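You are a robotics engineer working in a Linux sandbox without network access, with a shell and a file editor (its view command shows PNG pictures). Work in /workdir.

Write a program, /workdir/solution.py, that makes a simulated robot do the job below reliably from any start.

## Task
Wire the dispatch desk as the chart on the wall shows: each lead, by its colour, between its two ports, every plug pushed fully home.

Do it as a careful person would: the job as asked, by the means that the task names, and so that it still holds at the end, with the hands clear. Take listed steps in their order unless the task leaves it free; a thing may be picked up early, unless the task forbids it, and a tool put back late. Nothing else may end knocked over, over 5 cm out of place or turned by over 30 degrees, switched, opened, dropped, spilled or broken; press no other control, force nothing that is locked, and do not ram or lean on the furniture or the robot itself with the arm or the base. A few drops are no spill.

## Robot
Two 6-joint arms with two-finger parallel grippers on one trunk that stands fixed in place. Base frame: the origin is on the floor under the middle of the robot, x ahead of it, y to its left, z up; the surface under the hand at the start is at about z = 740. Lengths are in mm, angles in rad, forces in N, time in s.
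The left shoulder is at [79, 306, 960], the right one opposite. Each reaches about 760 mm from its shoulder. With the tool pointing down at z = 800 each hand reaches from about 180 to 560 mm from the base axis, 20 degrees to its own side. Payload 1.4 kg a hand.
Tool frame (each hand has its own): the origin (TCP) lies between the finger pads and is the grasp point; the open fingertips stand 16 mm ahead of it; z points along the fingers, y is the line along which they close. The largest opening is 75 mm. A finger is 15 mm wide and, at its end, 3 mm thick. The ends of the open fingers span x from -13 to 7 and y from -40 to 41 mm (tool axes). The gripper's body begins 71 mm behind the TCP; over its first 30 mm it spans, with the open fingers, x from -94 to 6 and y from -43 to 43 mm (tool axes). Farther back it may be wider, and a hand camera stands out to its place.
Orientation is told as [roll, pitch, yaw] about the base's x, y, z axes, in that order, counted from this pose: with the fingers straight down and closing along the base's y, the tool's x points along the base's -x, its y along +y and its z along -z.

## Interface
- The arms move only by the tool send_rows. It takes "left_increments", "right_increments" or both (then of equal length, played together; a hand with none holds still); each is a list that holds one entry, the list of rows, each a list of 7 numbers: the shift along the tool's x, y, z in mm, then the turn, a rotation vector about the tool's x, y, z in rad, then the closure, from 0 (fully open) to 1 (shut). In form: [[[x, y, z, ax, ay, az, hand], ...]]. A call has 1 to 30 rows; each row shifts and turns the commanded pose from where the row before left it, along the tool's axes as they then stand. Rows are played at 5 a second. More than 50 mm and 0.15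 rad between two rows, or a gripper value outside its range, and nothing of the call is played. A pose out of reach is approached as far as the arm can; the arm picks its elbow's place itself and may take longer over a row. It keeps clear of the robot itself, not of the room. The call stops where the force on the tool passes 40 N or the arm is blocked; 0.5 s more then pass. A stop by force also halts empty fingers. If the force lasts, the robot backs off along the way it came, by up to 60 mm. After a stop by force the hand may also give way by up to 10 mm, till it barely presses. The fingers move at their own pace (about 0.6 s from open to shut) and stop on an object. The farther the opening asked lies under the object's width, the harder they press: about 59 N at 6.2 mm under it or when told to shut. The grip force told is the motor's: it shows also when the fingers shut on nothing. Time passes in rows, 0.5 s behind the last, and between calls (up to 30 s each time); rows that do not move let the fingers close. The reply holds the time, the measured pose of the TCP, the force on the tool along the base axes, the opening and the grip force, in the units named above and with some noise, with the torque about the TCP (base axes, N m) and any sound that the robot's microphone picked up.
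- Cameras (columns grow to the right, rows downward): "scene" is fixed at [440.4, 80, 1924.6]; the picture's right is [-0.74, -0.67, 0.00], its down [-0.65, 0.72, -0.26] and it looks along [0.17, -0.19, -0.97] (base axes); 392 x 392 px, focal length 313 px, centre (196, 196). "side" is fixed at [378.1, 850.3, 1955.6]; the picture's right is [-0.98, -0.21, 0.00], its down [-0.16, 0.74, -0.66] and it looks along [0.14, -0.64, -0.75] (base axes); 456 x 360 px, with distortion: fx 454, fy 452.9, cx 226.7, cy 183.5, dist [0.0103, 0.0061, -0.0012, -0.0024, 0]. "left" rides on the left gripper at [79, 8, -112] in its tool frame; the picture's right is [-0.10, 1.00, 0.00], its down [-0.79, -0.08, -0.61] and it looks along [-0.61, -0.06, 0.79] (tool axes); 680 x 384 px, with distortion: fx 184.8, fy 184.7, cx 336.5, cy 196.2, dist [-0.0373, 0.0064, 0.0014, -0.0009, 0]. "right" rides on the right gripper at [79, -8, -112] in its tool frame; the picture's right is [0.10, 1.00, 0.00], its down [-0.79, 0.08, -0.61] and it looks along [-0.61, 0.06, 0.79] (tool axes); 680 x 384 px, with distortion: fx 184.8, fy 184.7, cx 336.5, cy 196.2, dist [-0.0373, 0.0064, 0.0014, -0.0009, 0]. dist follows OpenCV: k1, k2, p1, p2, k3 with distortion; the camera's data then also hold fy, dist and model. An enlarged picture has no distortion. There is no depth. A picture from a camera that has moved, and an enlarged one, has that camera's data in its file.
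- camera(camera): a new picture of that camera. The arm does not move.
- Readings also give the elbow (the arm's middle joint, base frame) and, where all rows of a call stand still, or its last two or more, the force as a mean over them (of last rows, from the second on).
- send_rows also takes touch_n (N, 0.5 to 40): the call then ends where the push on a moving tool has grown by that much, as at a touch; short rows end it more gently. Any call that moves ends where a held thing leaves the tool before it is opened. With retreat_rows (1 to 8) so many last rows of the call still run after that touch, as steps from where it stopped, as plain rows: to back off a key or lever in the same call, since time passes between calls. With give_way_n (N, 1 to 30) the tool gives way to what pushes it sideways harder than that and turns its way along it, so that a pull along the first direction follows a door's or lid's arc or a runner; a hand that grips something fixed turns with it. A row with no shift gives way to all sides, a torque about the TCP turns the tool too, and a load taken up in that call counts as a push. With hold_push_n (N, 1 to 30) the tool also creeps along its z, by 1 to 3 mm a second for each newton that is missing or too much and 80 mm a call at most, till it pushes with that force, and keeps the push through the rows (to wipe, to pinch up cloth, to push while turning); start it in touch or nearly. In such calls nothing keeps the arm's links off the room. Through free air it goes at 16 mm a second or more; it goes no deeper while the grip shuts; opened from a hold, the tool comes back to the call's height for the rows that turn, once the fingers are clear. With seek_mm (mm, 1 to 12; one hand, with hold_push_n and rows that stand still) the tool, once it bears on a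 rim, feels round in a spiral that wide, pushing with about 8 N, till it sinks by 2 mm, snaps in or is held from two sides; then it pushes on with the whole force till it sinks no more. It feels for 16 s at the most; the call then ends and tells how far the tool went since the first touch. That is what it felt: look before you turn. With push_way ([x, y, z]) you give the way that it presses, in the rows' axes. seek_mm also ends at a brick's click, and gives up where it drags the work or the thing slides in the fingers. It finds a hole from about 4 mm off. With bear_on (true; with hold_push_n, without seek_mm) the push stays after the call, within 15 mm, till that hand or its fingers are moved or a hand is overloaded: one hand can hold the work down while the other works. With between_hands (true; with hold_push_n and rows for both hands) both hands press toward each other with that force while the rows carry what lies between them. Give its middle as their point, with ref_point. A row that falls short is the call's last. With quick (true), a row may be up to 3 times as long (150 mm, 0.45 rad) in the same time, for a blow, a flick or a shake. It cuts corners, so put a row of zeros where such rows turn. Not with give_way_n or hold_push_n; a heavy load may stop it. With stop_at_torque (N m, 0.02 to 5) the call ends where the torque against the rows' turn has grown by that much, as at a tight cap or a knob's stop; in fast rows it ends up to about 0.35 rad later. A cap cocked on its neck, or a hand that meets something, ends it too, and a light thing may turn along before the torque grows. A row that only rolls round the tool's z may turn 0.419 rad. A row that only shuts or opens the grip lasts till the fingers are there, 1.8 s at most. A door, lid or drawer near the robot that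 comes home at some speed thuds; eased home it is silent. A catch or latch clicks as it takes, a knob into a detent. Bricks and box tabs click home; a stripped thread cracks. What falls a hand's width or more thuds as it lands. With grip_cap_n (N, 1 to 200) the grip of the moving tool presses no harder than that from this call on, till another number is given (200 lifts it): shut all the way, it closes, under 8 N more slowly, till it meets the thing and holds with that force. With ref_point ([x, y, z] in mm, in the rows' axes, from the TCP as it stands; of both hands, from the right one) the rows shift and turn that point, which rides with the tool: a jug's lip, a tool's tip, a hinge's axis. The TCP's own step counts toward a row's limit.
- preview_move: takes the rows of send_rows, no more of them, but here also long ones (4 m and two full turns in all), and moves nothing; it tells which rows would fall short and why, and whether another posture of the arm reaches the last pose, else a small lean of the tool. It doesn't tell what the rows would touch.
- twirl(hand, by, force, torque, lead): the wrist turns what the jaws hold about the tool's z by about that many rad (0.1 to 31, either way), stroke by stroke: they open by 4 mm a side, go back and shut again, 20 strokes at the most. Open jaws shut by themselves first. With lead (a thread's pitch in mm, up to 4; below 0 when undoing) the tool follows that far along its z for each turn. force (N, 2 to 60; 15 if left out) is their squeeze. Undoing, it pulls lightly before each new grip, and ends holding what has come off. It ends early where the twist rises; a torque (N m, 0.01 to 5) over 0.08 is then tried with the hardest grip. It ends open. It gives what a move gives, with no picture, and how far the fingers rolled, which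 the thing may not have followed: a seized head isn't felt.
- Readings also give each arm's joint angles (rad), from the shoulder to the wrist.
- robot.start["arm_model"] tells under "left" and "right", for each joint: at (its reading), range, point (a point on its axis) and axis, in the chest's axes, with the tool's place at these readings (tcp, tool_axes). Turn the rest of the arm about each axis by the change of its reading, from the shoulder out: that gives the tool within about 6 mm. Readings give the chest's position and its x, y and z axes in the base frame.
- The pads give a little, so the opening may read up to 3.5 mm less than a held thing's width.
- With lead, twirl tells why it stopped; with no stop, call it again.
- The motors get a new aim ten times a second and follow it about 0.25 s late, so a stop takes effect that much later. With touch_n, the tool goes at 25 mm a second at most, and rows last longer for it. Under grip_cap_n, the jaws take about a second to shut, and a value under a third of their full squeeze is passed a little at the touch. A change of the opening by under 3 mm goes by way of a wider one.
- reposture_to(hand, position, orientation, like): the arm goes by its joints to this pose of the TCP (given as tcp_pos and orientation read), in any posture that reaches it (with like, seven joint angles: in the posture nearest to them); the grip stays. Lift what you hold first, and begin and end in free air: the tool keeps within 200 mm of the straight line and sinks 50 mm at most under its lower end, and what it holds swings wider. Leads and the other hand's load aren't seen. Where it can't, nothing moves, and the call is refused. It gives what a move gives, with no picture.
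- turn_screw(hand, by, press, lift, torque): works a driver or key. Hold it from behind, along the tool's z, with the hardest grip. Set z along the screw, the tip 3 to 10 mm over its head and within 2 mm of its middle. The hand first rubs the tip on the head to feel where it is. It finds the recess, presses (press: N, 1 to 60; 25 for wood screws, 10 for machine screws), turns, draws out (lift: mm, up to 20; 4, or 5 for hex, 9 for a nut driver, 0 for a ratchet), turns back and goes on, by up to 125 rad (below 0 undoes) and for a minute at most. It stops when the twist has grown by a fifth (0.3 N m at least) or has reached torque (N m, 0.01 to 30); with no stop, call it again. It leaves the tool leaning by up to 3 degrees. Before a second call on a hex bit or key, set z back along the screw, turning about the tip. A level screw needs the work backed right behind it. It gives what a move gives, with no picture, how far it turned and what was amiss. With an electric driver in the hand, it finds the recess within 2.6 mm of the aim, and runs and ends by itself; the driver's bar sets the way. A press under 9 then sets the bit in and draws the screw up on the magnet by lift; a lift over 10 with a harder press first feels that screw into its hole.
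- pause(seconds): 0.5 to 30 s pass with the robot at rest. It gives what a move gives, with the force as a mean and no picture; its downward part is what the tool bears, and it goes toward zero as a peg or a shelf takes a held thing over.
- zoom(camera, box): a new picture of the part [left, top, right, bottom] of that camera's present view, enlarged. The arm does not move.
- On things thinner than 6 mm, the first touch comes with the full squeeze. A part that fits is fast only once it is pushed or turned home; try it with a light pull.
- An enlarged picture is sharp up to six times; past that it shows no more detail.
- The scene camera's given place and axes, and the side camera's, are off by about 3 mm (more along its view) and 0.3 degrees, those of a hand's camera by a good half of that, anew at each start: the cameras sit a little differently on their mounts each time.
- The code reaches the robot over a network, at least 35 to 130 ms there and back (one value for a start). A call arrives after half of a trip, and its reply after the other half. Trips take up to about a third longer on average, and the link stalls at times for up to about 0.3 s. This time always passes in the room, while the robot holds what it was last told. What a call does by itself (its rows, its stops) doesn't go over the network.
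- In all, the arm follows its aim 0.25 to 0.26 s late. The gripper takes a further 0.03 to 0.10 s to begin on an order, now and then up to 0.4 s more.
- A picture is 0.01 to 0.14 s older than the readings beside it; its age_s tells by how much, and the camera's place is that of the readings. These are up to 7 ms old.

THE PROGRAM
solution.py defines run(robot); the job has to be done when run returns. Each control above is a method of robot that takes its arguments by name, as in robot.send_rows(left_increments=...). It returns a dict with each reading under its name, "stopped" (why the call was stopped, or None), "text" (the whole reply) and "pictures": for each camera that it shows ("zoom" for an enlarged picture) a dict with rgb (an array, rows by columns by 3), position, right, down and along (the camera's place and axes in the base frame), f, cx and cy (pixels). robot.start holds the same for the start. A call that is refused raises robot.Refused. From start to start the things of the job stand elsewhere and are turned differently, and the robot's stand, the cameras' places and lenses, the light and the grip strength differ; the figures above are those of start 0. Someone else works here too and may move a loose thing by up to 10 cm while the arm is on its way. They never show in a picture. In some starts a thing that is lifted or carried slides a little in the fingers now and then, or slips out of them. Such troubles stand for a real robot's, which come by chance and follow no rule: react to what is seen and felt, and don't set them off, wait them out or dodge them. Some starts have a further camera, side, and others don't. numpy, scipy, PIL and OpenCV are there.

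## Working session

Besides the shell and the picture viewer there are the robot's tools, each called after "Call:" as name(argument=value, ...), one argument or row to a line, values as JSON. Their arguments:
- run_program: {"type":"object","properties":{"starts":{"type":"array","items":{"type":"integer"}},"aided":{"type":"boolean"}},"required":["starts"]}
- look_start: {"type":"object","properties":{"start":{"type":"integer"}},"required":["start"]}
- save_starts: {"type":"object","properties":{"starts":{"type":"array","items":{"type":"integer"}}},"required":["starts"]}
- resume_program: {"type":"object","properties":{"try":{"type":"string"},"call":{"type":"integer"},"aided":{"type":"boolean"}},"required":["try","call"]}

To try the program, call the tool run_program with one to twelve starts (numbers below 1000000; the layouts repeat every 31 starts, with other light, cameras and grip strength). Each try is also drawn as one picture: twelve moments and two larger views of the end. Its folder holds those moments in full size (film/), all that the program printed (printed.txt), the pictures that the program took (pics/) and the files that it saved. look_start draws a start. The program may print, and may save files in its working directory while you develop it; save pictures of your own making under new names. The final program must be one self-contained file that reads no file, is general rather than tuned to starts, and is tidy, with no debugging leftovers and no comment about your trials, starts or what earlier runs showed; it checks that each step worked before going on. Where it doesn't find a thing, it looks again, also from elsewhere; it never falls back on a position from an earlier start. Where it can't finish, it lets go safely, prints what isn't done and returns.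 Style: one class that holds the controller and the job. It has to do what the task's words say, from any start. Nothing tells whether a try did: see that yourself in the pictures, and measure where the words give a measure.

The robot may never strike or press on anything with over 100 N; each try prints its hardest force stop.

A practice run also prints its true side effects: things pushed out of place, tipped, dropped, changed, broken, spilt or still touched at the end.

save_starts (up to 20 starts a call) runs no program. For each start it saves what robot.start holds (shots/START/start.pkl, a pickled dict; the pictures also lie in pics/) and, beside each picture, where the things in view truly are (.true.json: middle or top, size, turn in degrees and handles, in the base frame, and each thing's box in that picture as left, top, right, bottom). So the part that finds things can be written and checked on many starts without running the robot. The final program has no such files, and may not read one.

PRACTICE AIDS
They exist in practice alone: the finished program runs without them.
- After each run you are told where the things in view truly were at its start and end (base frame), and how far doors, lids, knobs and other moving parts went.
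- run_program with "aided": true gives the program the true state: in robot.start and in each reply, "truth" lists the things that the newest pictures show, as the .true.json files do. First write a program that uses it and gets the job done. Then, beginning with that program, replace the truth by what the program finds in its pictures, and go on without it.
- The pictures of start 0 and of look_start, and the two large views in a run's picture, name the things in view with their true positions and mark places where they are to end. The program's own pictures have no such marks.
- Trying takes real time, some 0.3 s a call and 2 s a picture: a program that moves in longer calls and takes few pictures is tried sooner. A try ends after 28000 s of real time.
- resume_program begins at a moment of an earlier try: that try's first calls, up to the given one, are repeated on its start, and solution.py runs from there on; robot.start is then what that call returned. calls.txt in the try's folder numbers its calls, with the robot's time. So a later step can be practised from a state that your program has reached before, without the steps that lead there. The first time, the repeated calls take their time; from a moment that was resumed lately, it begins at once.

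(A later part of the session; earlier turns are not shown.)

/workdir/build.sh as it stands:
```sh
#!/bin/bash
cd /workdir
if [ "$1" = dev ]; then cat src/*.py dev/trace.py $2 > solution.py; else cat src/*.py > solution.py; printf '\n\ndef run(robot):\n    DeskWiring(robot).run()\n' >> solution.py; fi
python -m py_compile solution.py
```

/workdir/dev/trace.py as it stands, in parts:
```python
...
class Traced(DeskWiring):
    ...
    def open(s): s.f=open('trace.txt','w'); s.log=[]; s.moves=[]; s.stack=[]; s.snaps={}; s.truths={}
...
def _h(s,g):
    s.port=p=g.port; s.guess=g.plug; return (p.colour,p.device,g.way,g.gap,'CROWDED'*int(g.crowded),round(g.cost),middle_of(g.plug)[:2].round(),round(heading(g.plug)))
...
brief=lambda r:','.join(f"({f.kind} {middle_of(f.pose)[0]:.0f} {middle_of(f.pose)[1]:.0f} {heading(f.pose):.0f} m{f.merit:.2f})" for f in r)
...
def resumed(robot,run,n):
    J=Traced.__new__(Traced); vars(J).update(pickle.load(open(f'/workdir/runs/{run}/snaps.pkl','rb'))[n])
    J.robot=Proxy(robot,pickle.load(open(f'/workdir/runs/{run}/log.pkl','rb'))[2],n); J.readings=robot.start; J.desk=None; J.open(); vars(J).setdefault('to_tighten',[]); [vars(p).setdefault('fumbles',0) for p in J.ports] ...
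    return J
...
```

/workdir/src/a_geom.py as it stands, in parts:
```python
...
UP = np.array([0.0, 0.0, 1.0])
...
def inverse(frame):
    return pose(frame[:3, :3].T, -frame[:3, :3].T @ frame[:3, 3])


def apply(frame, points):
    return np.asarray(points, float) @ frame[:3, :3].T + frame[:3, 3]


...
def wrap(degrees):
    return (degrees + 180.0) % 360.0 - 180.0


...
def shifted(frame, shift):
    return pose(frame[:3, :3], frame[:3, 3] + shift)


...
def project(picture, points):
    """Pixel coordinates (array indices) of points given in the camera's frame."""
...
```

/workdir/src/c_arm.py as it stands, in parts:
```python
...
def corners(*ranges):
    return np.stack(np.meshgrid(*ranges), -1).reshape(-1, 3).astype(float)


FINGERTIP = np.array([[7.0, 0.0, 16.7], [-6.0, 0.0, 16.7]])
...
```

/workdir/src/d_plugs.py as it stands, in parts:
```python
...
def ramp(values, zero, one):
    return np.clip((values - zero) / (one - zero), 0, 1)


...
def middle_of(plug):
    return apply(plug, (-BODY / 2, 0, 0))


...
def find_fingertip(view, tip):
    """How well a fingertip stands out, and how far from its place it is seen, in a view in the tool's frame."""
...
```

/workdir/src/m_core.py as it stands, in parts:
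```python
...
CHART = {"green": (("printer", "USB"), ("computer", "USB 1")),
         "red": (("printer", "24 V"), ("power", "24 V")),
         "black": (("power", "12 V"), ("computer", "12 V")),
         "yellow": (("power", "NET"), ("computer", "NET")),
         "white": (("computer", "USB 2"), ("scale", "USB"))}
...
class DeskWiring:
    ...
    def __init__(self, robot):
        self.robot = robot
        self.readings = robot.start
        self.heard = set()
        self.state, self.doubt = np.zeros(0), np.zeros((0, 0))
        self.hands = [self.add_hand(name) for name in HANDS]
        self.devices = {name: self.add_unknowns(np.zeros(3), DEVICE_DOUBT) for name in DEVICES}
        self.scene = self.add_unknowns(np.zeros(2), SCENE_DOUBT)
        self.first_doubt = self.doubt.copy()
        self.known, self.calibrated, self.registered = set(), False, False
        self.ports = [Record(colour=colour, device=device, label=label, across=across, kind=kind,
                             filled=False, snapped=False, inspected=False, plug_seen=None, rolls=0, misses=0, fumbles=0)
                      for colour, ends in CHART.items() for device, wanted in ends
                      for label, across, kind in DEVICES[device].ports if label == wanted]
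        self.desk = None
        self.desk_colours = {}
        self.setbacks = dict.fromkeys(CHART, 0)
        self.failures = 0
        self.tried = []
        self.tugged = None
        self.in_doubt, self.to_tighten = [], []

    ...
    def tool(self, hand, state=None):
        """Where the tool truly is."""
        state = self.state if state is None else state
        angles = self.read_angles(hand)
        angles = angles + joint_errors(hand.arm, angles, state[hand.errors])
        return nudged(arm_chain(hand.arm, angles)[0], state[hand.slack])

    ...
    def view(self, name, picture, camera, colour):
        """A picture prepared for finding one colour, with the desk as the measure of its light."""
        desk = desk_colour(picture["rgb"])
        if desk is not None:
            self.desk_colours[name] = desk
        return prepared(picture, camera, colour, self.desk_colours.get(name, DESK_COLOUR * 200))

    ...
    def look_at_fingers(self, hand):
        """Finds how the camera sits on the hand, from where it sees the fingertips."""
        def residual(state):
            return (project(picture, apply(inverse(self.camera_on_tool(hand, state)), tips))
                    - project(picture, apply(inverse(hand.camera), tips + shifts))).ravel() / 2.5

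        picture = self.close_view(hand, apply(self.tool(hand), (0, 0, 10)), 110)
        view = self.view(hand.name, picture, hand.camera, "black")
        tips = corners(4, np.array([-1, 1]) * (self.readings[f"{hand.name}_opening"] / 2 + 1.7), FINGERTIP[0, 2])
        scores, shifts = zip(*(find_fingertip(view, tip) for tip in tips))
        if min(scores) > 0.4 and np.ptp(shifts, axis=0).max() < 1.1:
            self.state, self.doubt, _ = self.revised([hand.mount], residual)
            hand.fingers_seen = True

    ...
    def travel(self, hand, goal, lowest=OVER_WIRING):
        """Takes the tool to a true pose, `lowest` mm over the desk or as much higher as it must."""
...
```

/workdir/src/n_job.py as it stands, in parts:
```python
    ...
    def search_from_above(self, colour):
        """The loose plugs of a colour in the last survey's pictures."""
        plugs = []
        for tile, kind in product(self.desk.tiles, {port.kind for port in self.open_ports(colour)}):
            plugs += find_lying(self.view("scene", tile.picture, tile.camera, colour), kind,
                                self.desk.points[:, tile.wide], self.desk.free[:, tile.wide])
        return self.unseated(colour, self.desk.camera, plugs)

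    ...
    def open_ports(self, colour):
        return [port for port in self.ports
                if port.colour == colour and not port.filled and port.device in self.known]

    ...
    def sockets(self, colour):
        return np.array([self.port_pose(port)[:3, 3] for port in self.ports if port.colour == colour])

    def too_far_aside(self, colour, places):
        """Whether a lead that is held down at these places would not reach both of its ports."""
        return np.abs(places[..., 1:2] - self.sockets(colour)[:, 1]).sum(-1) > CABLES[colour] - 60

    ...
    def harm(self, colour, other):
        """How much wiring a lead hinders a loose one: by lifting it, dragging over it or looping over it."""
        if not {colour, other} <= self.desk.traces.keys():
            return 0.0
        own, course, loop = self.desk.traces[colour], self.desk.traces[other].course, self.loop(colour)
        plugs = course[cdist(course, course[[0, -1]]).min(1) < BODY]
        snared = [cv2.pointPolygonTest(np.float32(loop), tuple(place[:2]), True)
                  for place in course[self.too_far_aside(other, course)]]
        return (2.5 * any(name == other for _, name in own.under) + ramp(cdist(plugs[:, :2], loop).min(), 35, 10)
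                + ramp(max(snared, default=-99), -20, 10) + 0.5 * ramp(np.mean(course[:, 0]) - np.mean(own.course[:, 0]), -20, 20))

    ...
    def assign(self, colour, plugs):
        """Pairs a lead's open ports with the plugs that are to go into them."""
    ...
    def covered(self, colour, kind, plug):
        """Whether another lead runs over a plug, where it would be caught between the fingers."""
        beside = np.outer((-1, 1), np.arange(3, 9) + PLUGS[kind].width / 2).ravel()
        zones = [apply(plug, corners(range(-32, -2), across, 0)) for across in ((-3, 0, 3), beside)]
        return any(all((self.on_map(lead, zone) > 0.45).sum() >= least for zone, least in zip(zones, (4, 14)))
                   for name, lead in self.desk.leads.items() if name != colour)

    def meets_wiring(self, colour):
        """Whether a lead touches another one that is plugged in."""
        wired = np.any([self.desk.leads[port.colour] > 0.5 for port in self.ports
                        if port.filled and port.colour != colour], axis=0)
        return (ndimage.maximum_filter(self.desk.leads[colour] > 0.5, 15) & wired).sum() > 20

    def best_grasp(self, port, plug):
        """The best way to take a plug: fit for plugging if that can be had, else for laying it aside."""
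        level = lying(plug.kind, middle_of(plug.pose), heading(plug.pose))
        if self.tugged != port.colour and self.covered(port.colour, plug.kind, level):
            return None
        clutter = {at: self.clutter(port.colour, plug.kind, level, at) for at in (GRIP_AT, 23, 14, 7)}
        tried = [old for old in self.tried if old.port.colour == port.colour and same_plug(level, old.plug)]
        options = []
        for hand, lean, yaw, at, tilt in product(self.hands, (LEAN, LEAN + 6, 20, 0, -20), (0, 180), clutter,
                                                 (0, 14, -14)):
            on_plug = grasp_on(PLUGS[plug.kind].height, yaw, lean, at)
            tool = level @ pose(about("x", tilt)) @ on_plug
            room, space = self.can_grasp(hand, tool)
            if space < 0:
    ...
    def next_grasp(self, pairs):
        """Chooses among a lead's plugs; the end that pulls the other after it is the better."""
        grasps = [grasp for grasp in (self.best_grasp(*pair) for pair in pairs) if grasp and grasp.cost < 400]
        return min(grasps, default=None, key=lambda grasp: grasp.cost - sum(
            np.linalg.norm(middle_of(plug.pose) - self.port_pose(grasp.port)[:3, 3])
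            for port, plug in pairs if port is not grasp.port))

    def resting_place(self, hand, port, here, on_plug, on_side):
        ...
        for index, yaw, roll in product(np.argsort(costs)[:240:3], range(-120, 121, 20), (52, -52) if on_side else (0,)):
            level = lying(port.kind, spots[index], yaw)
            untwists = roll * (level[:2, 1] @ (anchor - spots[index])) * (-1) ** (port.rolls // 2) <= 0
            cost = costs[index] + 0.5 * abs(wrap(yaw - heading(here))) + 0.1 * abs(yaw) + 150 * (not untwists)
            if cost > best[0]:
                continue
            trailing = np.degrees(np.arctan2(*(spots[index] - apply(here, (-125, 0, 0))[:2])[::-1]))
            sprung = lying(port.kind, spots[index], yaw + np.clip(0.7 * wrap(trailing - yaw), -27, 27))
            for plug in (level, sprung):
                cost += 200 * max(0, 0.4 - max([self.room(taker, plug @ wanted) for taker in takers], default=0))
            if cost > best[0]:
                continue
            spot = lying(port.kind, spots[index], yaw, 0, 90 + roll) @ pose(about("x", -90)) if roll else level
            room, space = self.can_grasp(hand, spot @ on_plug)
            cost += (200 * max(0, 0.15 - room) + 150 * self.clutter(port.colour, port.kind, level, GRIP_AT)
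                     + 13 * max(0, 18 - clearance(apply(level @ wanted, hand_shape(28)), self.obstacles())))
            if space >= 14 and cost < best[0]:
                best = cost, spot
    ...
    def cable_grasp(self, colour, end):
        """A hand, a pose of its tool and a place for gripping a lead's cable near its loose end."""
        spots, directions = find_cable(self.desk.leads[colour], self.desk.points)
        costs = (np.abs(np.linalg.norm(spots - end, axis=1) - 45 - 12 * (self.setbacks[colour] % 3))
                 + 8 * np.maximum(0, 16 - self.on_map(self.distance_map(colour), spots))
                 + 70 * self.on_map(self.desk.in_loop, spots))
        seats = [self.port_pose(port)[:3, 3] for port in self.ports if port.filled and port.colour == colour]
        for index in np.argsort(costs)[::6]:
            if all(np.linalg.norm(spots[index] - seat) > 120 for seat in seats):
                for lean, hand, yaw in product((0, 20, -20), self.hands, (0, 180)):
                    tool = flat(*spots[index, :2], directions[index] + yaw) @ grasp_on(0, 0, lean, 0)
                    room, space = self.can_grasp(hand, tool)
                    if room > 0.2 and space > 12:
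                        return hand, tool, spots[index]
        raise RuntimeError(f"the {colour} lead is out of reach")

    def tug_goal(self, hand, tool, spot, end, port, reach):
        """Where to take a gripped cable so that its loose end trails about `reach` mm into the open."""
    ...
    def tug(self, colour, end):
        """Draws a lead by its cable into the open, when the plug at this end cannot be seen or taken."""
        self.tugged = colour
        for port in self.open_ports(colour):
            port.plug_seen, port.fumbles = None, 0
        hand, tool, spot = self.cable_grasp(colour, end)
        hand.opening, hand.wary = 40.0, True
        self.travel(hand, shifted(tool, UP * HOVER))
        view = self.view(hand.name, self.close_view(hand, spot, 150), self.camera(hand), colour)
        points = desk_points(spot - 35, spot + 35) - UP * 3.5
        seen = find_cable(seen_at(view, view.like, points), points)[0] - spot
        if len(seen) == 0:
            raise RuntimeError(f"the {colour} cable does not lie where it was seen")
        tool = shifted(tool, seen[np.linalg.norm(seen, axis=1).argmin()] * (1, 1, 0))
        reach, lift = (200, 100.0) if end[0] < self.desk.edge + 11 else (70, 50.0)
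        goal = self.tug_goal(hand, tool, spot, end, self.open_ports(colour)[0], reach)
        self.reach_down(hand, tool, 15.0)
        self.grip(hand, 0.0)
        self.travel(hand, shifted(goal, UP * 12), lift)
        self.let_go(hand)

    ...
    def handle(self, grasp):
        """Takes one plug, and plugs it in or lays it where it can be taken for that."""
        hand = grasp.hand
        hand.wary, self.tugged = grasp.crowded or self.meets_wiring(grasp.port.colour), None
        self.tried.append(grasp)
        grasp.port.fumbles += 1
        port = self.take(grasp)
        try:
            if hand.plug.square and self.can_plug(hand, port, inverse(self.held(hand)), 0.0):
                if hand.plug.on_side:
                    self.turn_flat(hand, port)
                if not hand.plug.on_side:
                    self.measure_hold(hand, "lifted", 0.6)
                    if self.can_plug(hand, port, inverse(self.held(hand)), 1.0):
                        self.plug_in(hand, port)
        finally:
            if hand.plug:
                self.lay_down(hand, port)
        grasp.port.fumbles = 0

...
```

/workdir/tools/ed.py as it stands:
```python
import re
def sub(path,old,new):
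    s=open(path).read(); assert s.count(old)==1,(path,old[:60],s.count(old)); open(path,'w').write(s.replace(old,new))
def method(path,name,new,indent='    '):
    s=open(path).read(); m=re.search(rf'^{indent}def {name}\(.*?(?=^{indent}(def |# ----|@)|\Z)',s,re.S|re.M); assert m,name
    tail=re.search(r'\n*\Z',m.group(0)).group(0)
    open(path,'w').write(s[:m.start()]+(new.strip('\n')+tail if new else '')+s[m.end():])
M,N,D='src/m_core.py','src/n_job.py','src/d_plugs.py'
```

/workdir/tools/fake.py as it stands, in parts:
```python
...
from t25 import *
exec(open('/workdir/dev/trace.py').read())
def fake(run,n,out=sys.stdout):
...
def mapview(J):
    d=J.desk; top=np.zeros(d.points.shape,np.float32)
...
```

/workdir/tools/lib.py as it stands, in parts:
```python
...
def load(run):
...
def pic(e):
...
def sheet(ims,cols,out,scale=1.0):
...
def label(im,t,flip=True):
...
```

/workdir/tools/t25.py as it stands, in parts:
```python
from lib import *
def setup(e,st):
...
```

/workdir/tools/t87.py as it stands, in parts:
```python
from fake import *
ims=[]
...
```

View /workdir/view/a.png

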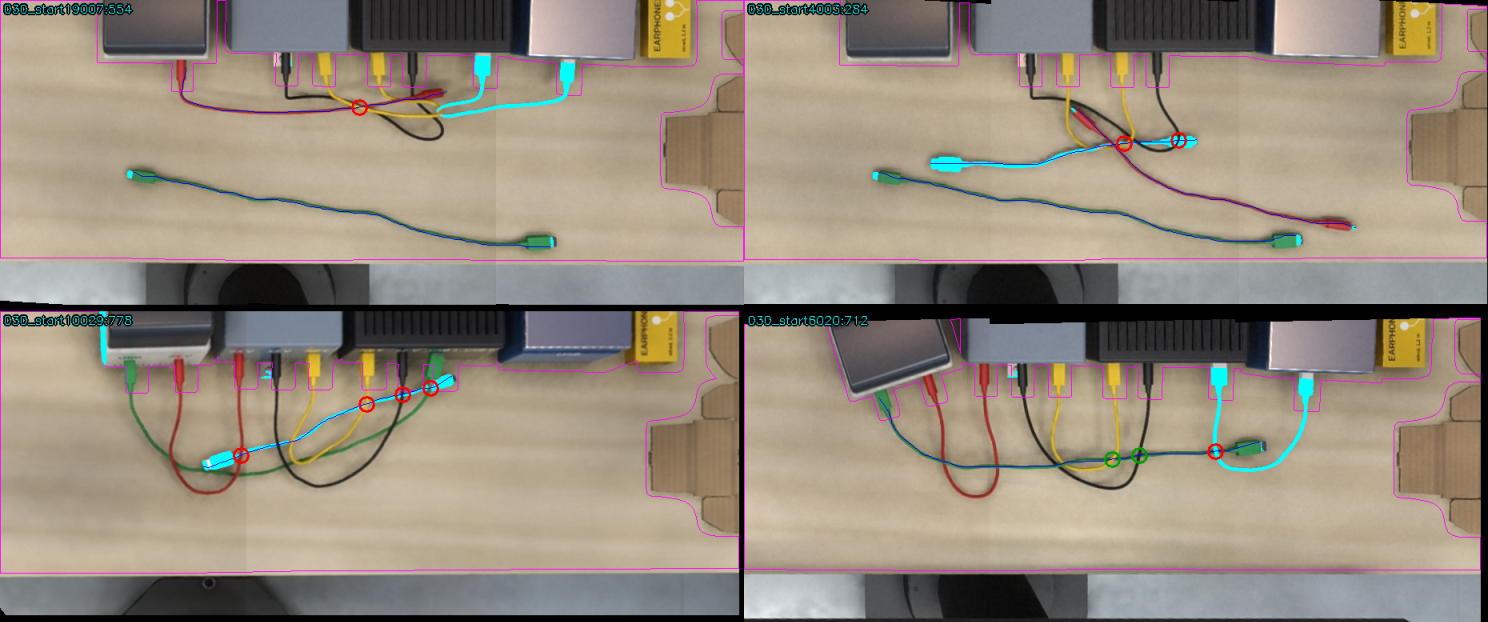

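```bash
cd /workdir && python - <<'EOF'
exec(open('tools/ed.py').read())
sub(N,'''    def meets_wiring(self, colour):''','''    def snared(self, colour, end):
        """How far this end of a lead lies beyond a wired one that holds it down too far from its ports."""
        home, under = self.sockets(colour)[0, 1], self.desk.traces[colour].under if colour in self.desk.traces else []
        return max([np.linalg.norm(end - place) for place, other in under if not self.open_ports(other)
                    and self.too_far_aside(colour, place) and (end[1] - place[1]) * (place[1] - home) > 0], default=0.0)

    def meets_wiring(self, colour):''')
sub(N,'''        if self.tugged != port.colour and self.covered(port.colour, plug.kind, level):
            return None
''','''        if ((self.tugs[port.colour] < 1 and self.covered(port.colour, plug.kind, level))
                or (self.tugs[port.colour] < 3 and self.snared(port.colour, middle_of(level)))):
            return None
''')
sub(N,'''        costs = (np.abs(np.linalg.norm(spots - end, axis=1) - 45 - 12 * (self.setbacks[colour] % 3))
''','''        lengths = np.linalg.norm(spots - end, axis=1)
        costs = (np.abs(lengths - 45 - 12 * (self.setbacks[colour] % 3))
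                 + 4 * np.maximum(0, self.snared(colour, end) + 20 - lengths)
''')
sub(N,"        self.tugged = colour\n","        self.tugs[colour] += 1\n")
sub(N,"else (70, 50.0)","else (max(70, self.snared(colour, end) + 45), 50.0)")
sub(N,'''        hand.wary, self.tugged = grasp.crowded or self.meets_wiring(grasp.port.colour), None
''','''        hand.wary = grasp.crowded or self.meets_wiring(grasp.port.colour)
        self.tugs[grasp.port.colour] = 0
''')
sub(M,"        self.tugged = None\n","        self.tugs = dict.fromkeys(CHART, 0)\n")
sub(N,'''            for plug in (level, sprung):
''','''            cost += 2 * max(0, abs(wrap(trailing - yaw)) - 90)
            for plug in (level, sprung):
''')
sub(N,"snared = [cv2.pointPolygonTest","inside = [cv2.pointPolygonTest")
sub(N,"ramp(max(snared, default=-99)","ramp(max(inside, default=-99)")
sub('dev/trace.py',"vars(J).setdefault('to_tighten',[]);","vars(J).setdefault('to_tighten',[]); vars(J).setdefault('tugs',dict.fromkeys(CHART,0));")
EOF
./build.sh dev
cat > tools/t88.py <<'EOF'
from fake import *
ims=[]
for a in sys.argv[1:]:
    run,n,c=a.split(':'); J,e=fake(run,int(n)-2,open('/dev/null','w')); im=mapview(J); o=J.desk.points[0,0,:2]; px=lambda p:tuple(int(v) for v in (p[:2]-o)[::-1])
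    pairs=J.assign(c,J.search_from_above(c)); g=J.next_grasp(pairs); print(a,brief([p[1] for p in pairs]),g and _h(J,g))
    for port,plug in pairs:
        end=middle_of(plug.pose); s=J.snared(c,end); hand,tool,spot=J.cable_grasp(c,end); goal=J.tug_goal(hand,tool,spot,end,port,max(70,s+45)); print('  ',end,s,spot,hand.name,goal[:3,3]-tool[:3,3])
        cv2.circle(im,px(end),9,(255,0,0),2); cv2.arrowedLine(im,px(spot),px(spot+goal[:3,3]-tool[:3,3]),(0,0,255),2)
    ims.append(label(im,a))
sheet(ims,2,'view/a.png',0.8)
EOF
sed -i 's/^from fake import \*/from fake import *\nfrom fake import _h/' tools/t88.py
python tools/t88.py 030_start19007:554:red 030_start4003:284:white 030_start10029:778:white 030_start6020:712:green
```

```text
030_start19007:554:red (barrel 459 -164 -79 m0.92) None
   [ 458.6 -163.7  745.6] 91.61273817673785 [438.  -31.  745.5] right [-75.4 120.    0. ]
030_start4003:284:white (usb_a 371 118 89 m0.94),(usb_c 399 -172 -91 m0.84) None
   [370.5 118.4 744.8] 287.53286810412015 [ 394.  -169.   745.5] right [ -72.1 -180.     0. ]
   [ 398.8 -171.6  744.4] 0.0 [385.  -31.  745.5] right [-83.1 100.    0. ]
030_start10029:778:white (usb_a 387 89 107 m0.89),(usb_c 518 226 94 m0.67) None
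   [387.2  89.2 744.5] 275.9428478095317 [447.  -62.  745.5] right [-145.8 -180.     0. ]
   [518.3 226.  744.9] 399.5858544716439 [448.  -65.  745.5] right [-146.8 -160.     0. ]
030_start6020:712:green (usb_a 349 -267 -83 m0.94) None
   [ 349.3 -266.8  743.9] 40.98540432296462 [ 343.  -206.   745.5] right [-2.5 80.   0. ]
```

View /workdir/view/a.png

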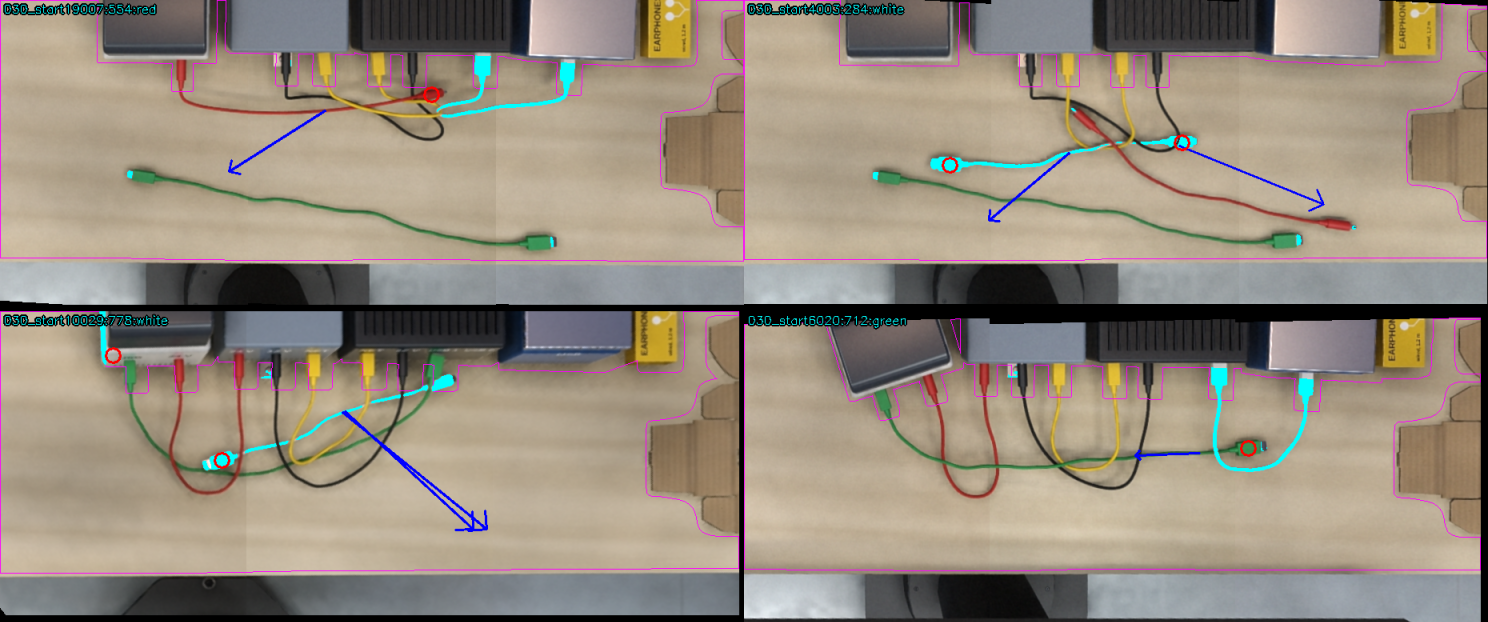

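```bash
cd /workdir && python - <<'EOF'
exec(open('tools/ed.py').read())
sub(N,'''        reach, lift = (200, 100.0) if end[0] < self.desk.edge + 11 else (max(70, self.snared(colour, end) + 45), 50.0)
''','''        reach = 200 if end[0] < self.desk.edge + 11 else np.clip(self.snared(colour, end) + 45, 70, 200)
''')
sub(N,"self.travel(hand, shifted(goal, UP * 12), lift)","self.travel(hand, shifted(goal, UP * 12), max(50, reach / 2))")
EOF
./build.sh dev
cat > tools/t89.py <<'EOF'
from t25 import *
ims=[]
run=sys.argv[1]; log,moves,st=load(run)
for e in log:
    if e['stack'][-1:]==['look_at_fingers']:
        J,h=setup(e,st); p=pic(e); view=J.view(h.name,p,h.camera,'black')
        tips = corners(4, np.array([-1, 1]) * (J.readings[f"{h.name}_opening"] / 2 + 1.7), FINGERTIP[0, 2])
        r=[find_fingertip(view,t) for t in tips]; print(e['n'],h.name,[(round(s,2),sh) for s,sh in r])
        im=p['rgb'].copy()
        for t,(s,sh) in zip(tips,r): cv2.circle(im,tuple(int(v) for v in project(p,apply(inverse(h.camera),t+sh))),3,(255,0,0),1)
        ims.append(label(im,f"{e['n']} {h.name}"))
sheet(ims[:6],2,'view/a.png')
EOF
python tools/t89.py 030_start25013; grep -c "look_at_fingers -> False" runs/0{28,30}_*/trace.txt | grep -v ":0"
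```

```text
33 right [(np.float32(0.81), array([3. , 0.2, 0. ])), (np.float32(0.84), array([ 3. , -1.4,  0. ]))]
74 right [(np.float32(0.84), array([3. , 0.2, 0. ])), (np.float32(0.58), array([ 3. , -1.4,  0. ]))]
117 right [(np.float32(0.84), array([3. , 0.2, 0. ])), (np.float32(0.85), array([ 3. , -1.4,  0. ]))]
162 left [(np.float32(0.84), array([ 0.8, -0.4,  0. ])), (np.float32(0.83), array([ 0.8, -0.2,  0. ]))]
370 right [(np.float32(0.79), array([3. , 0.2, 0. ])), (np.float32(0.59), array([ 3. , -1.4,  0. ]))]
410 right [(np.float32(0.84), array([3. , 0.2, 0. ])), (np.float32(0.85), array([ 3. , -1.4,  0. ]))]
473 right [(np.float32(0.81), array([3. , 0.2, 0. ])), (np.float32(0.85), array([ 3. , -1.4,  0. ]))]
567 right [(np.float32(0.8), array([3. , 0.2, 0. ])), (np.float32(0.81), array([ 3. , -1.4,  0. ]))]
600 right [(np.float32(0.76), array([2.8, 0.2, 0. ])), (np.float32(0.86), array([ 3. , -1.4,  0. ]))]
662 right [(np.float32(0.86), array([3. , 0.2, 0. ])), (np.float32(0.45), array([ 3., -2.,  0.]))]
732 right [(np.float32(0.71), array([3. , 0.2, 0. ])), (np.float32(0.82), array([ 3. , -1.4,  0. ]))]
runs/028_start13001/trace.txt:2
runs/028_start14002/trace.txt:1
runs/028_start15003/trace.txt:1
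runs/028_start20008/trace.txt:1
runs/028_start23011/trace.txt:5
runs/030_start19007/trace.txt:2
runs/030_start25013/trace.txt:10
runs/030_start6020/trace.txt:1
```

View /workdir/view/a.png

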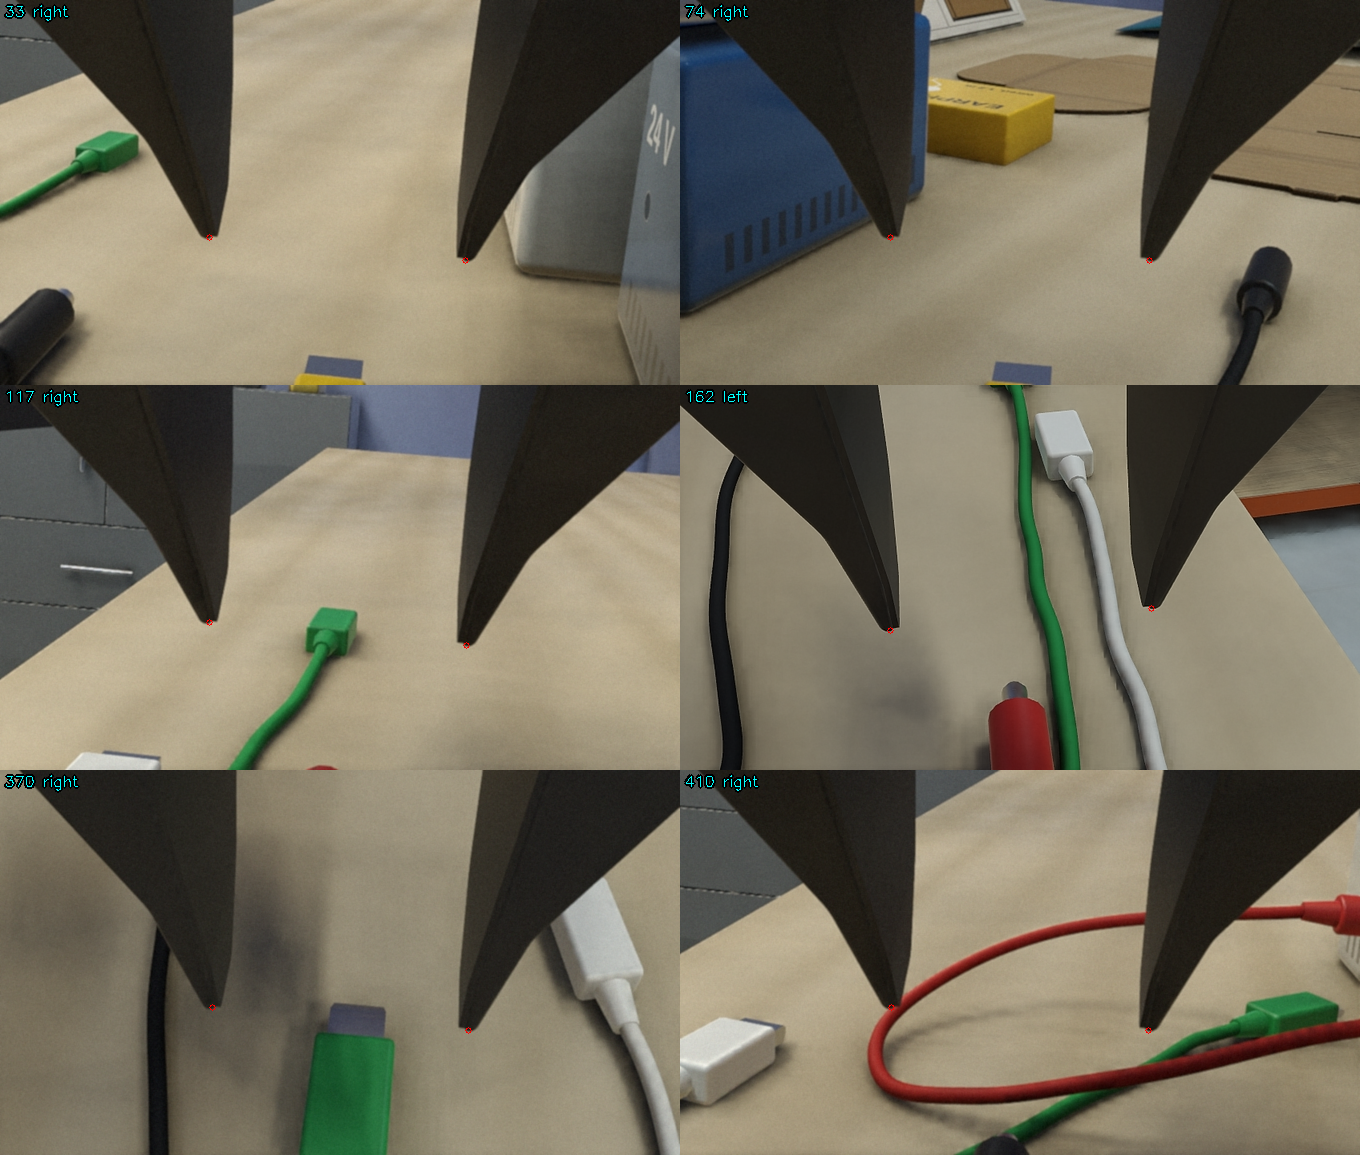

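```bash
cd /workdir && python - <<'EOF'
exec(open('tools/ed.py').read())
sub(M,"np.ptp(shifts, axis=0).max() < 1.1:","(np.ptp(shifts, axis=0)[:2] < (1.1, 2.1)).all():")
EOF
./build.sh dev; cp -r src old/src031
python - <<'EOF'
L=[4,4,6,16,26,9,14,27,11,22,13,21]
print([ (30000+1000*i)//31*31+l for i,l in enumerate(L)])
EOF
```

```text
[29981, 31004, 31998, 33000, 34002, 35008, 36005, 37010, 37986, 39020, 40003, 41003]
```

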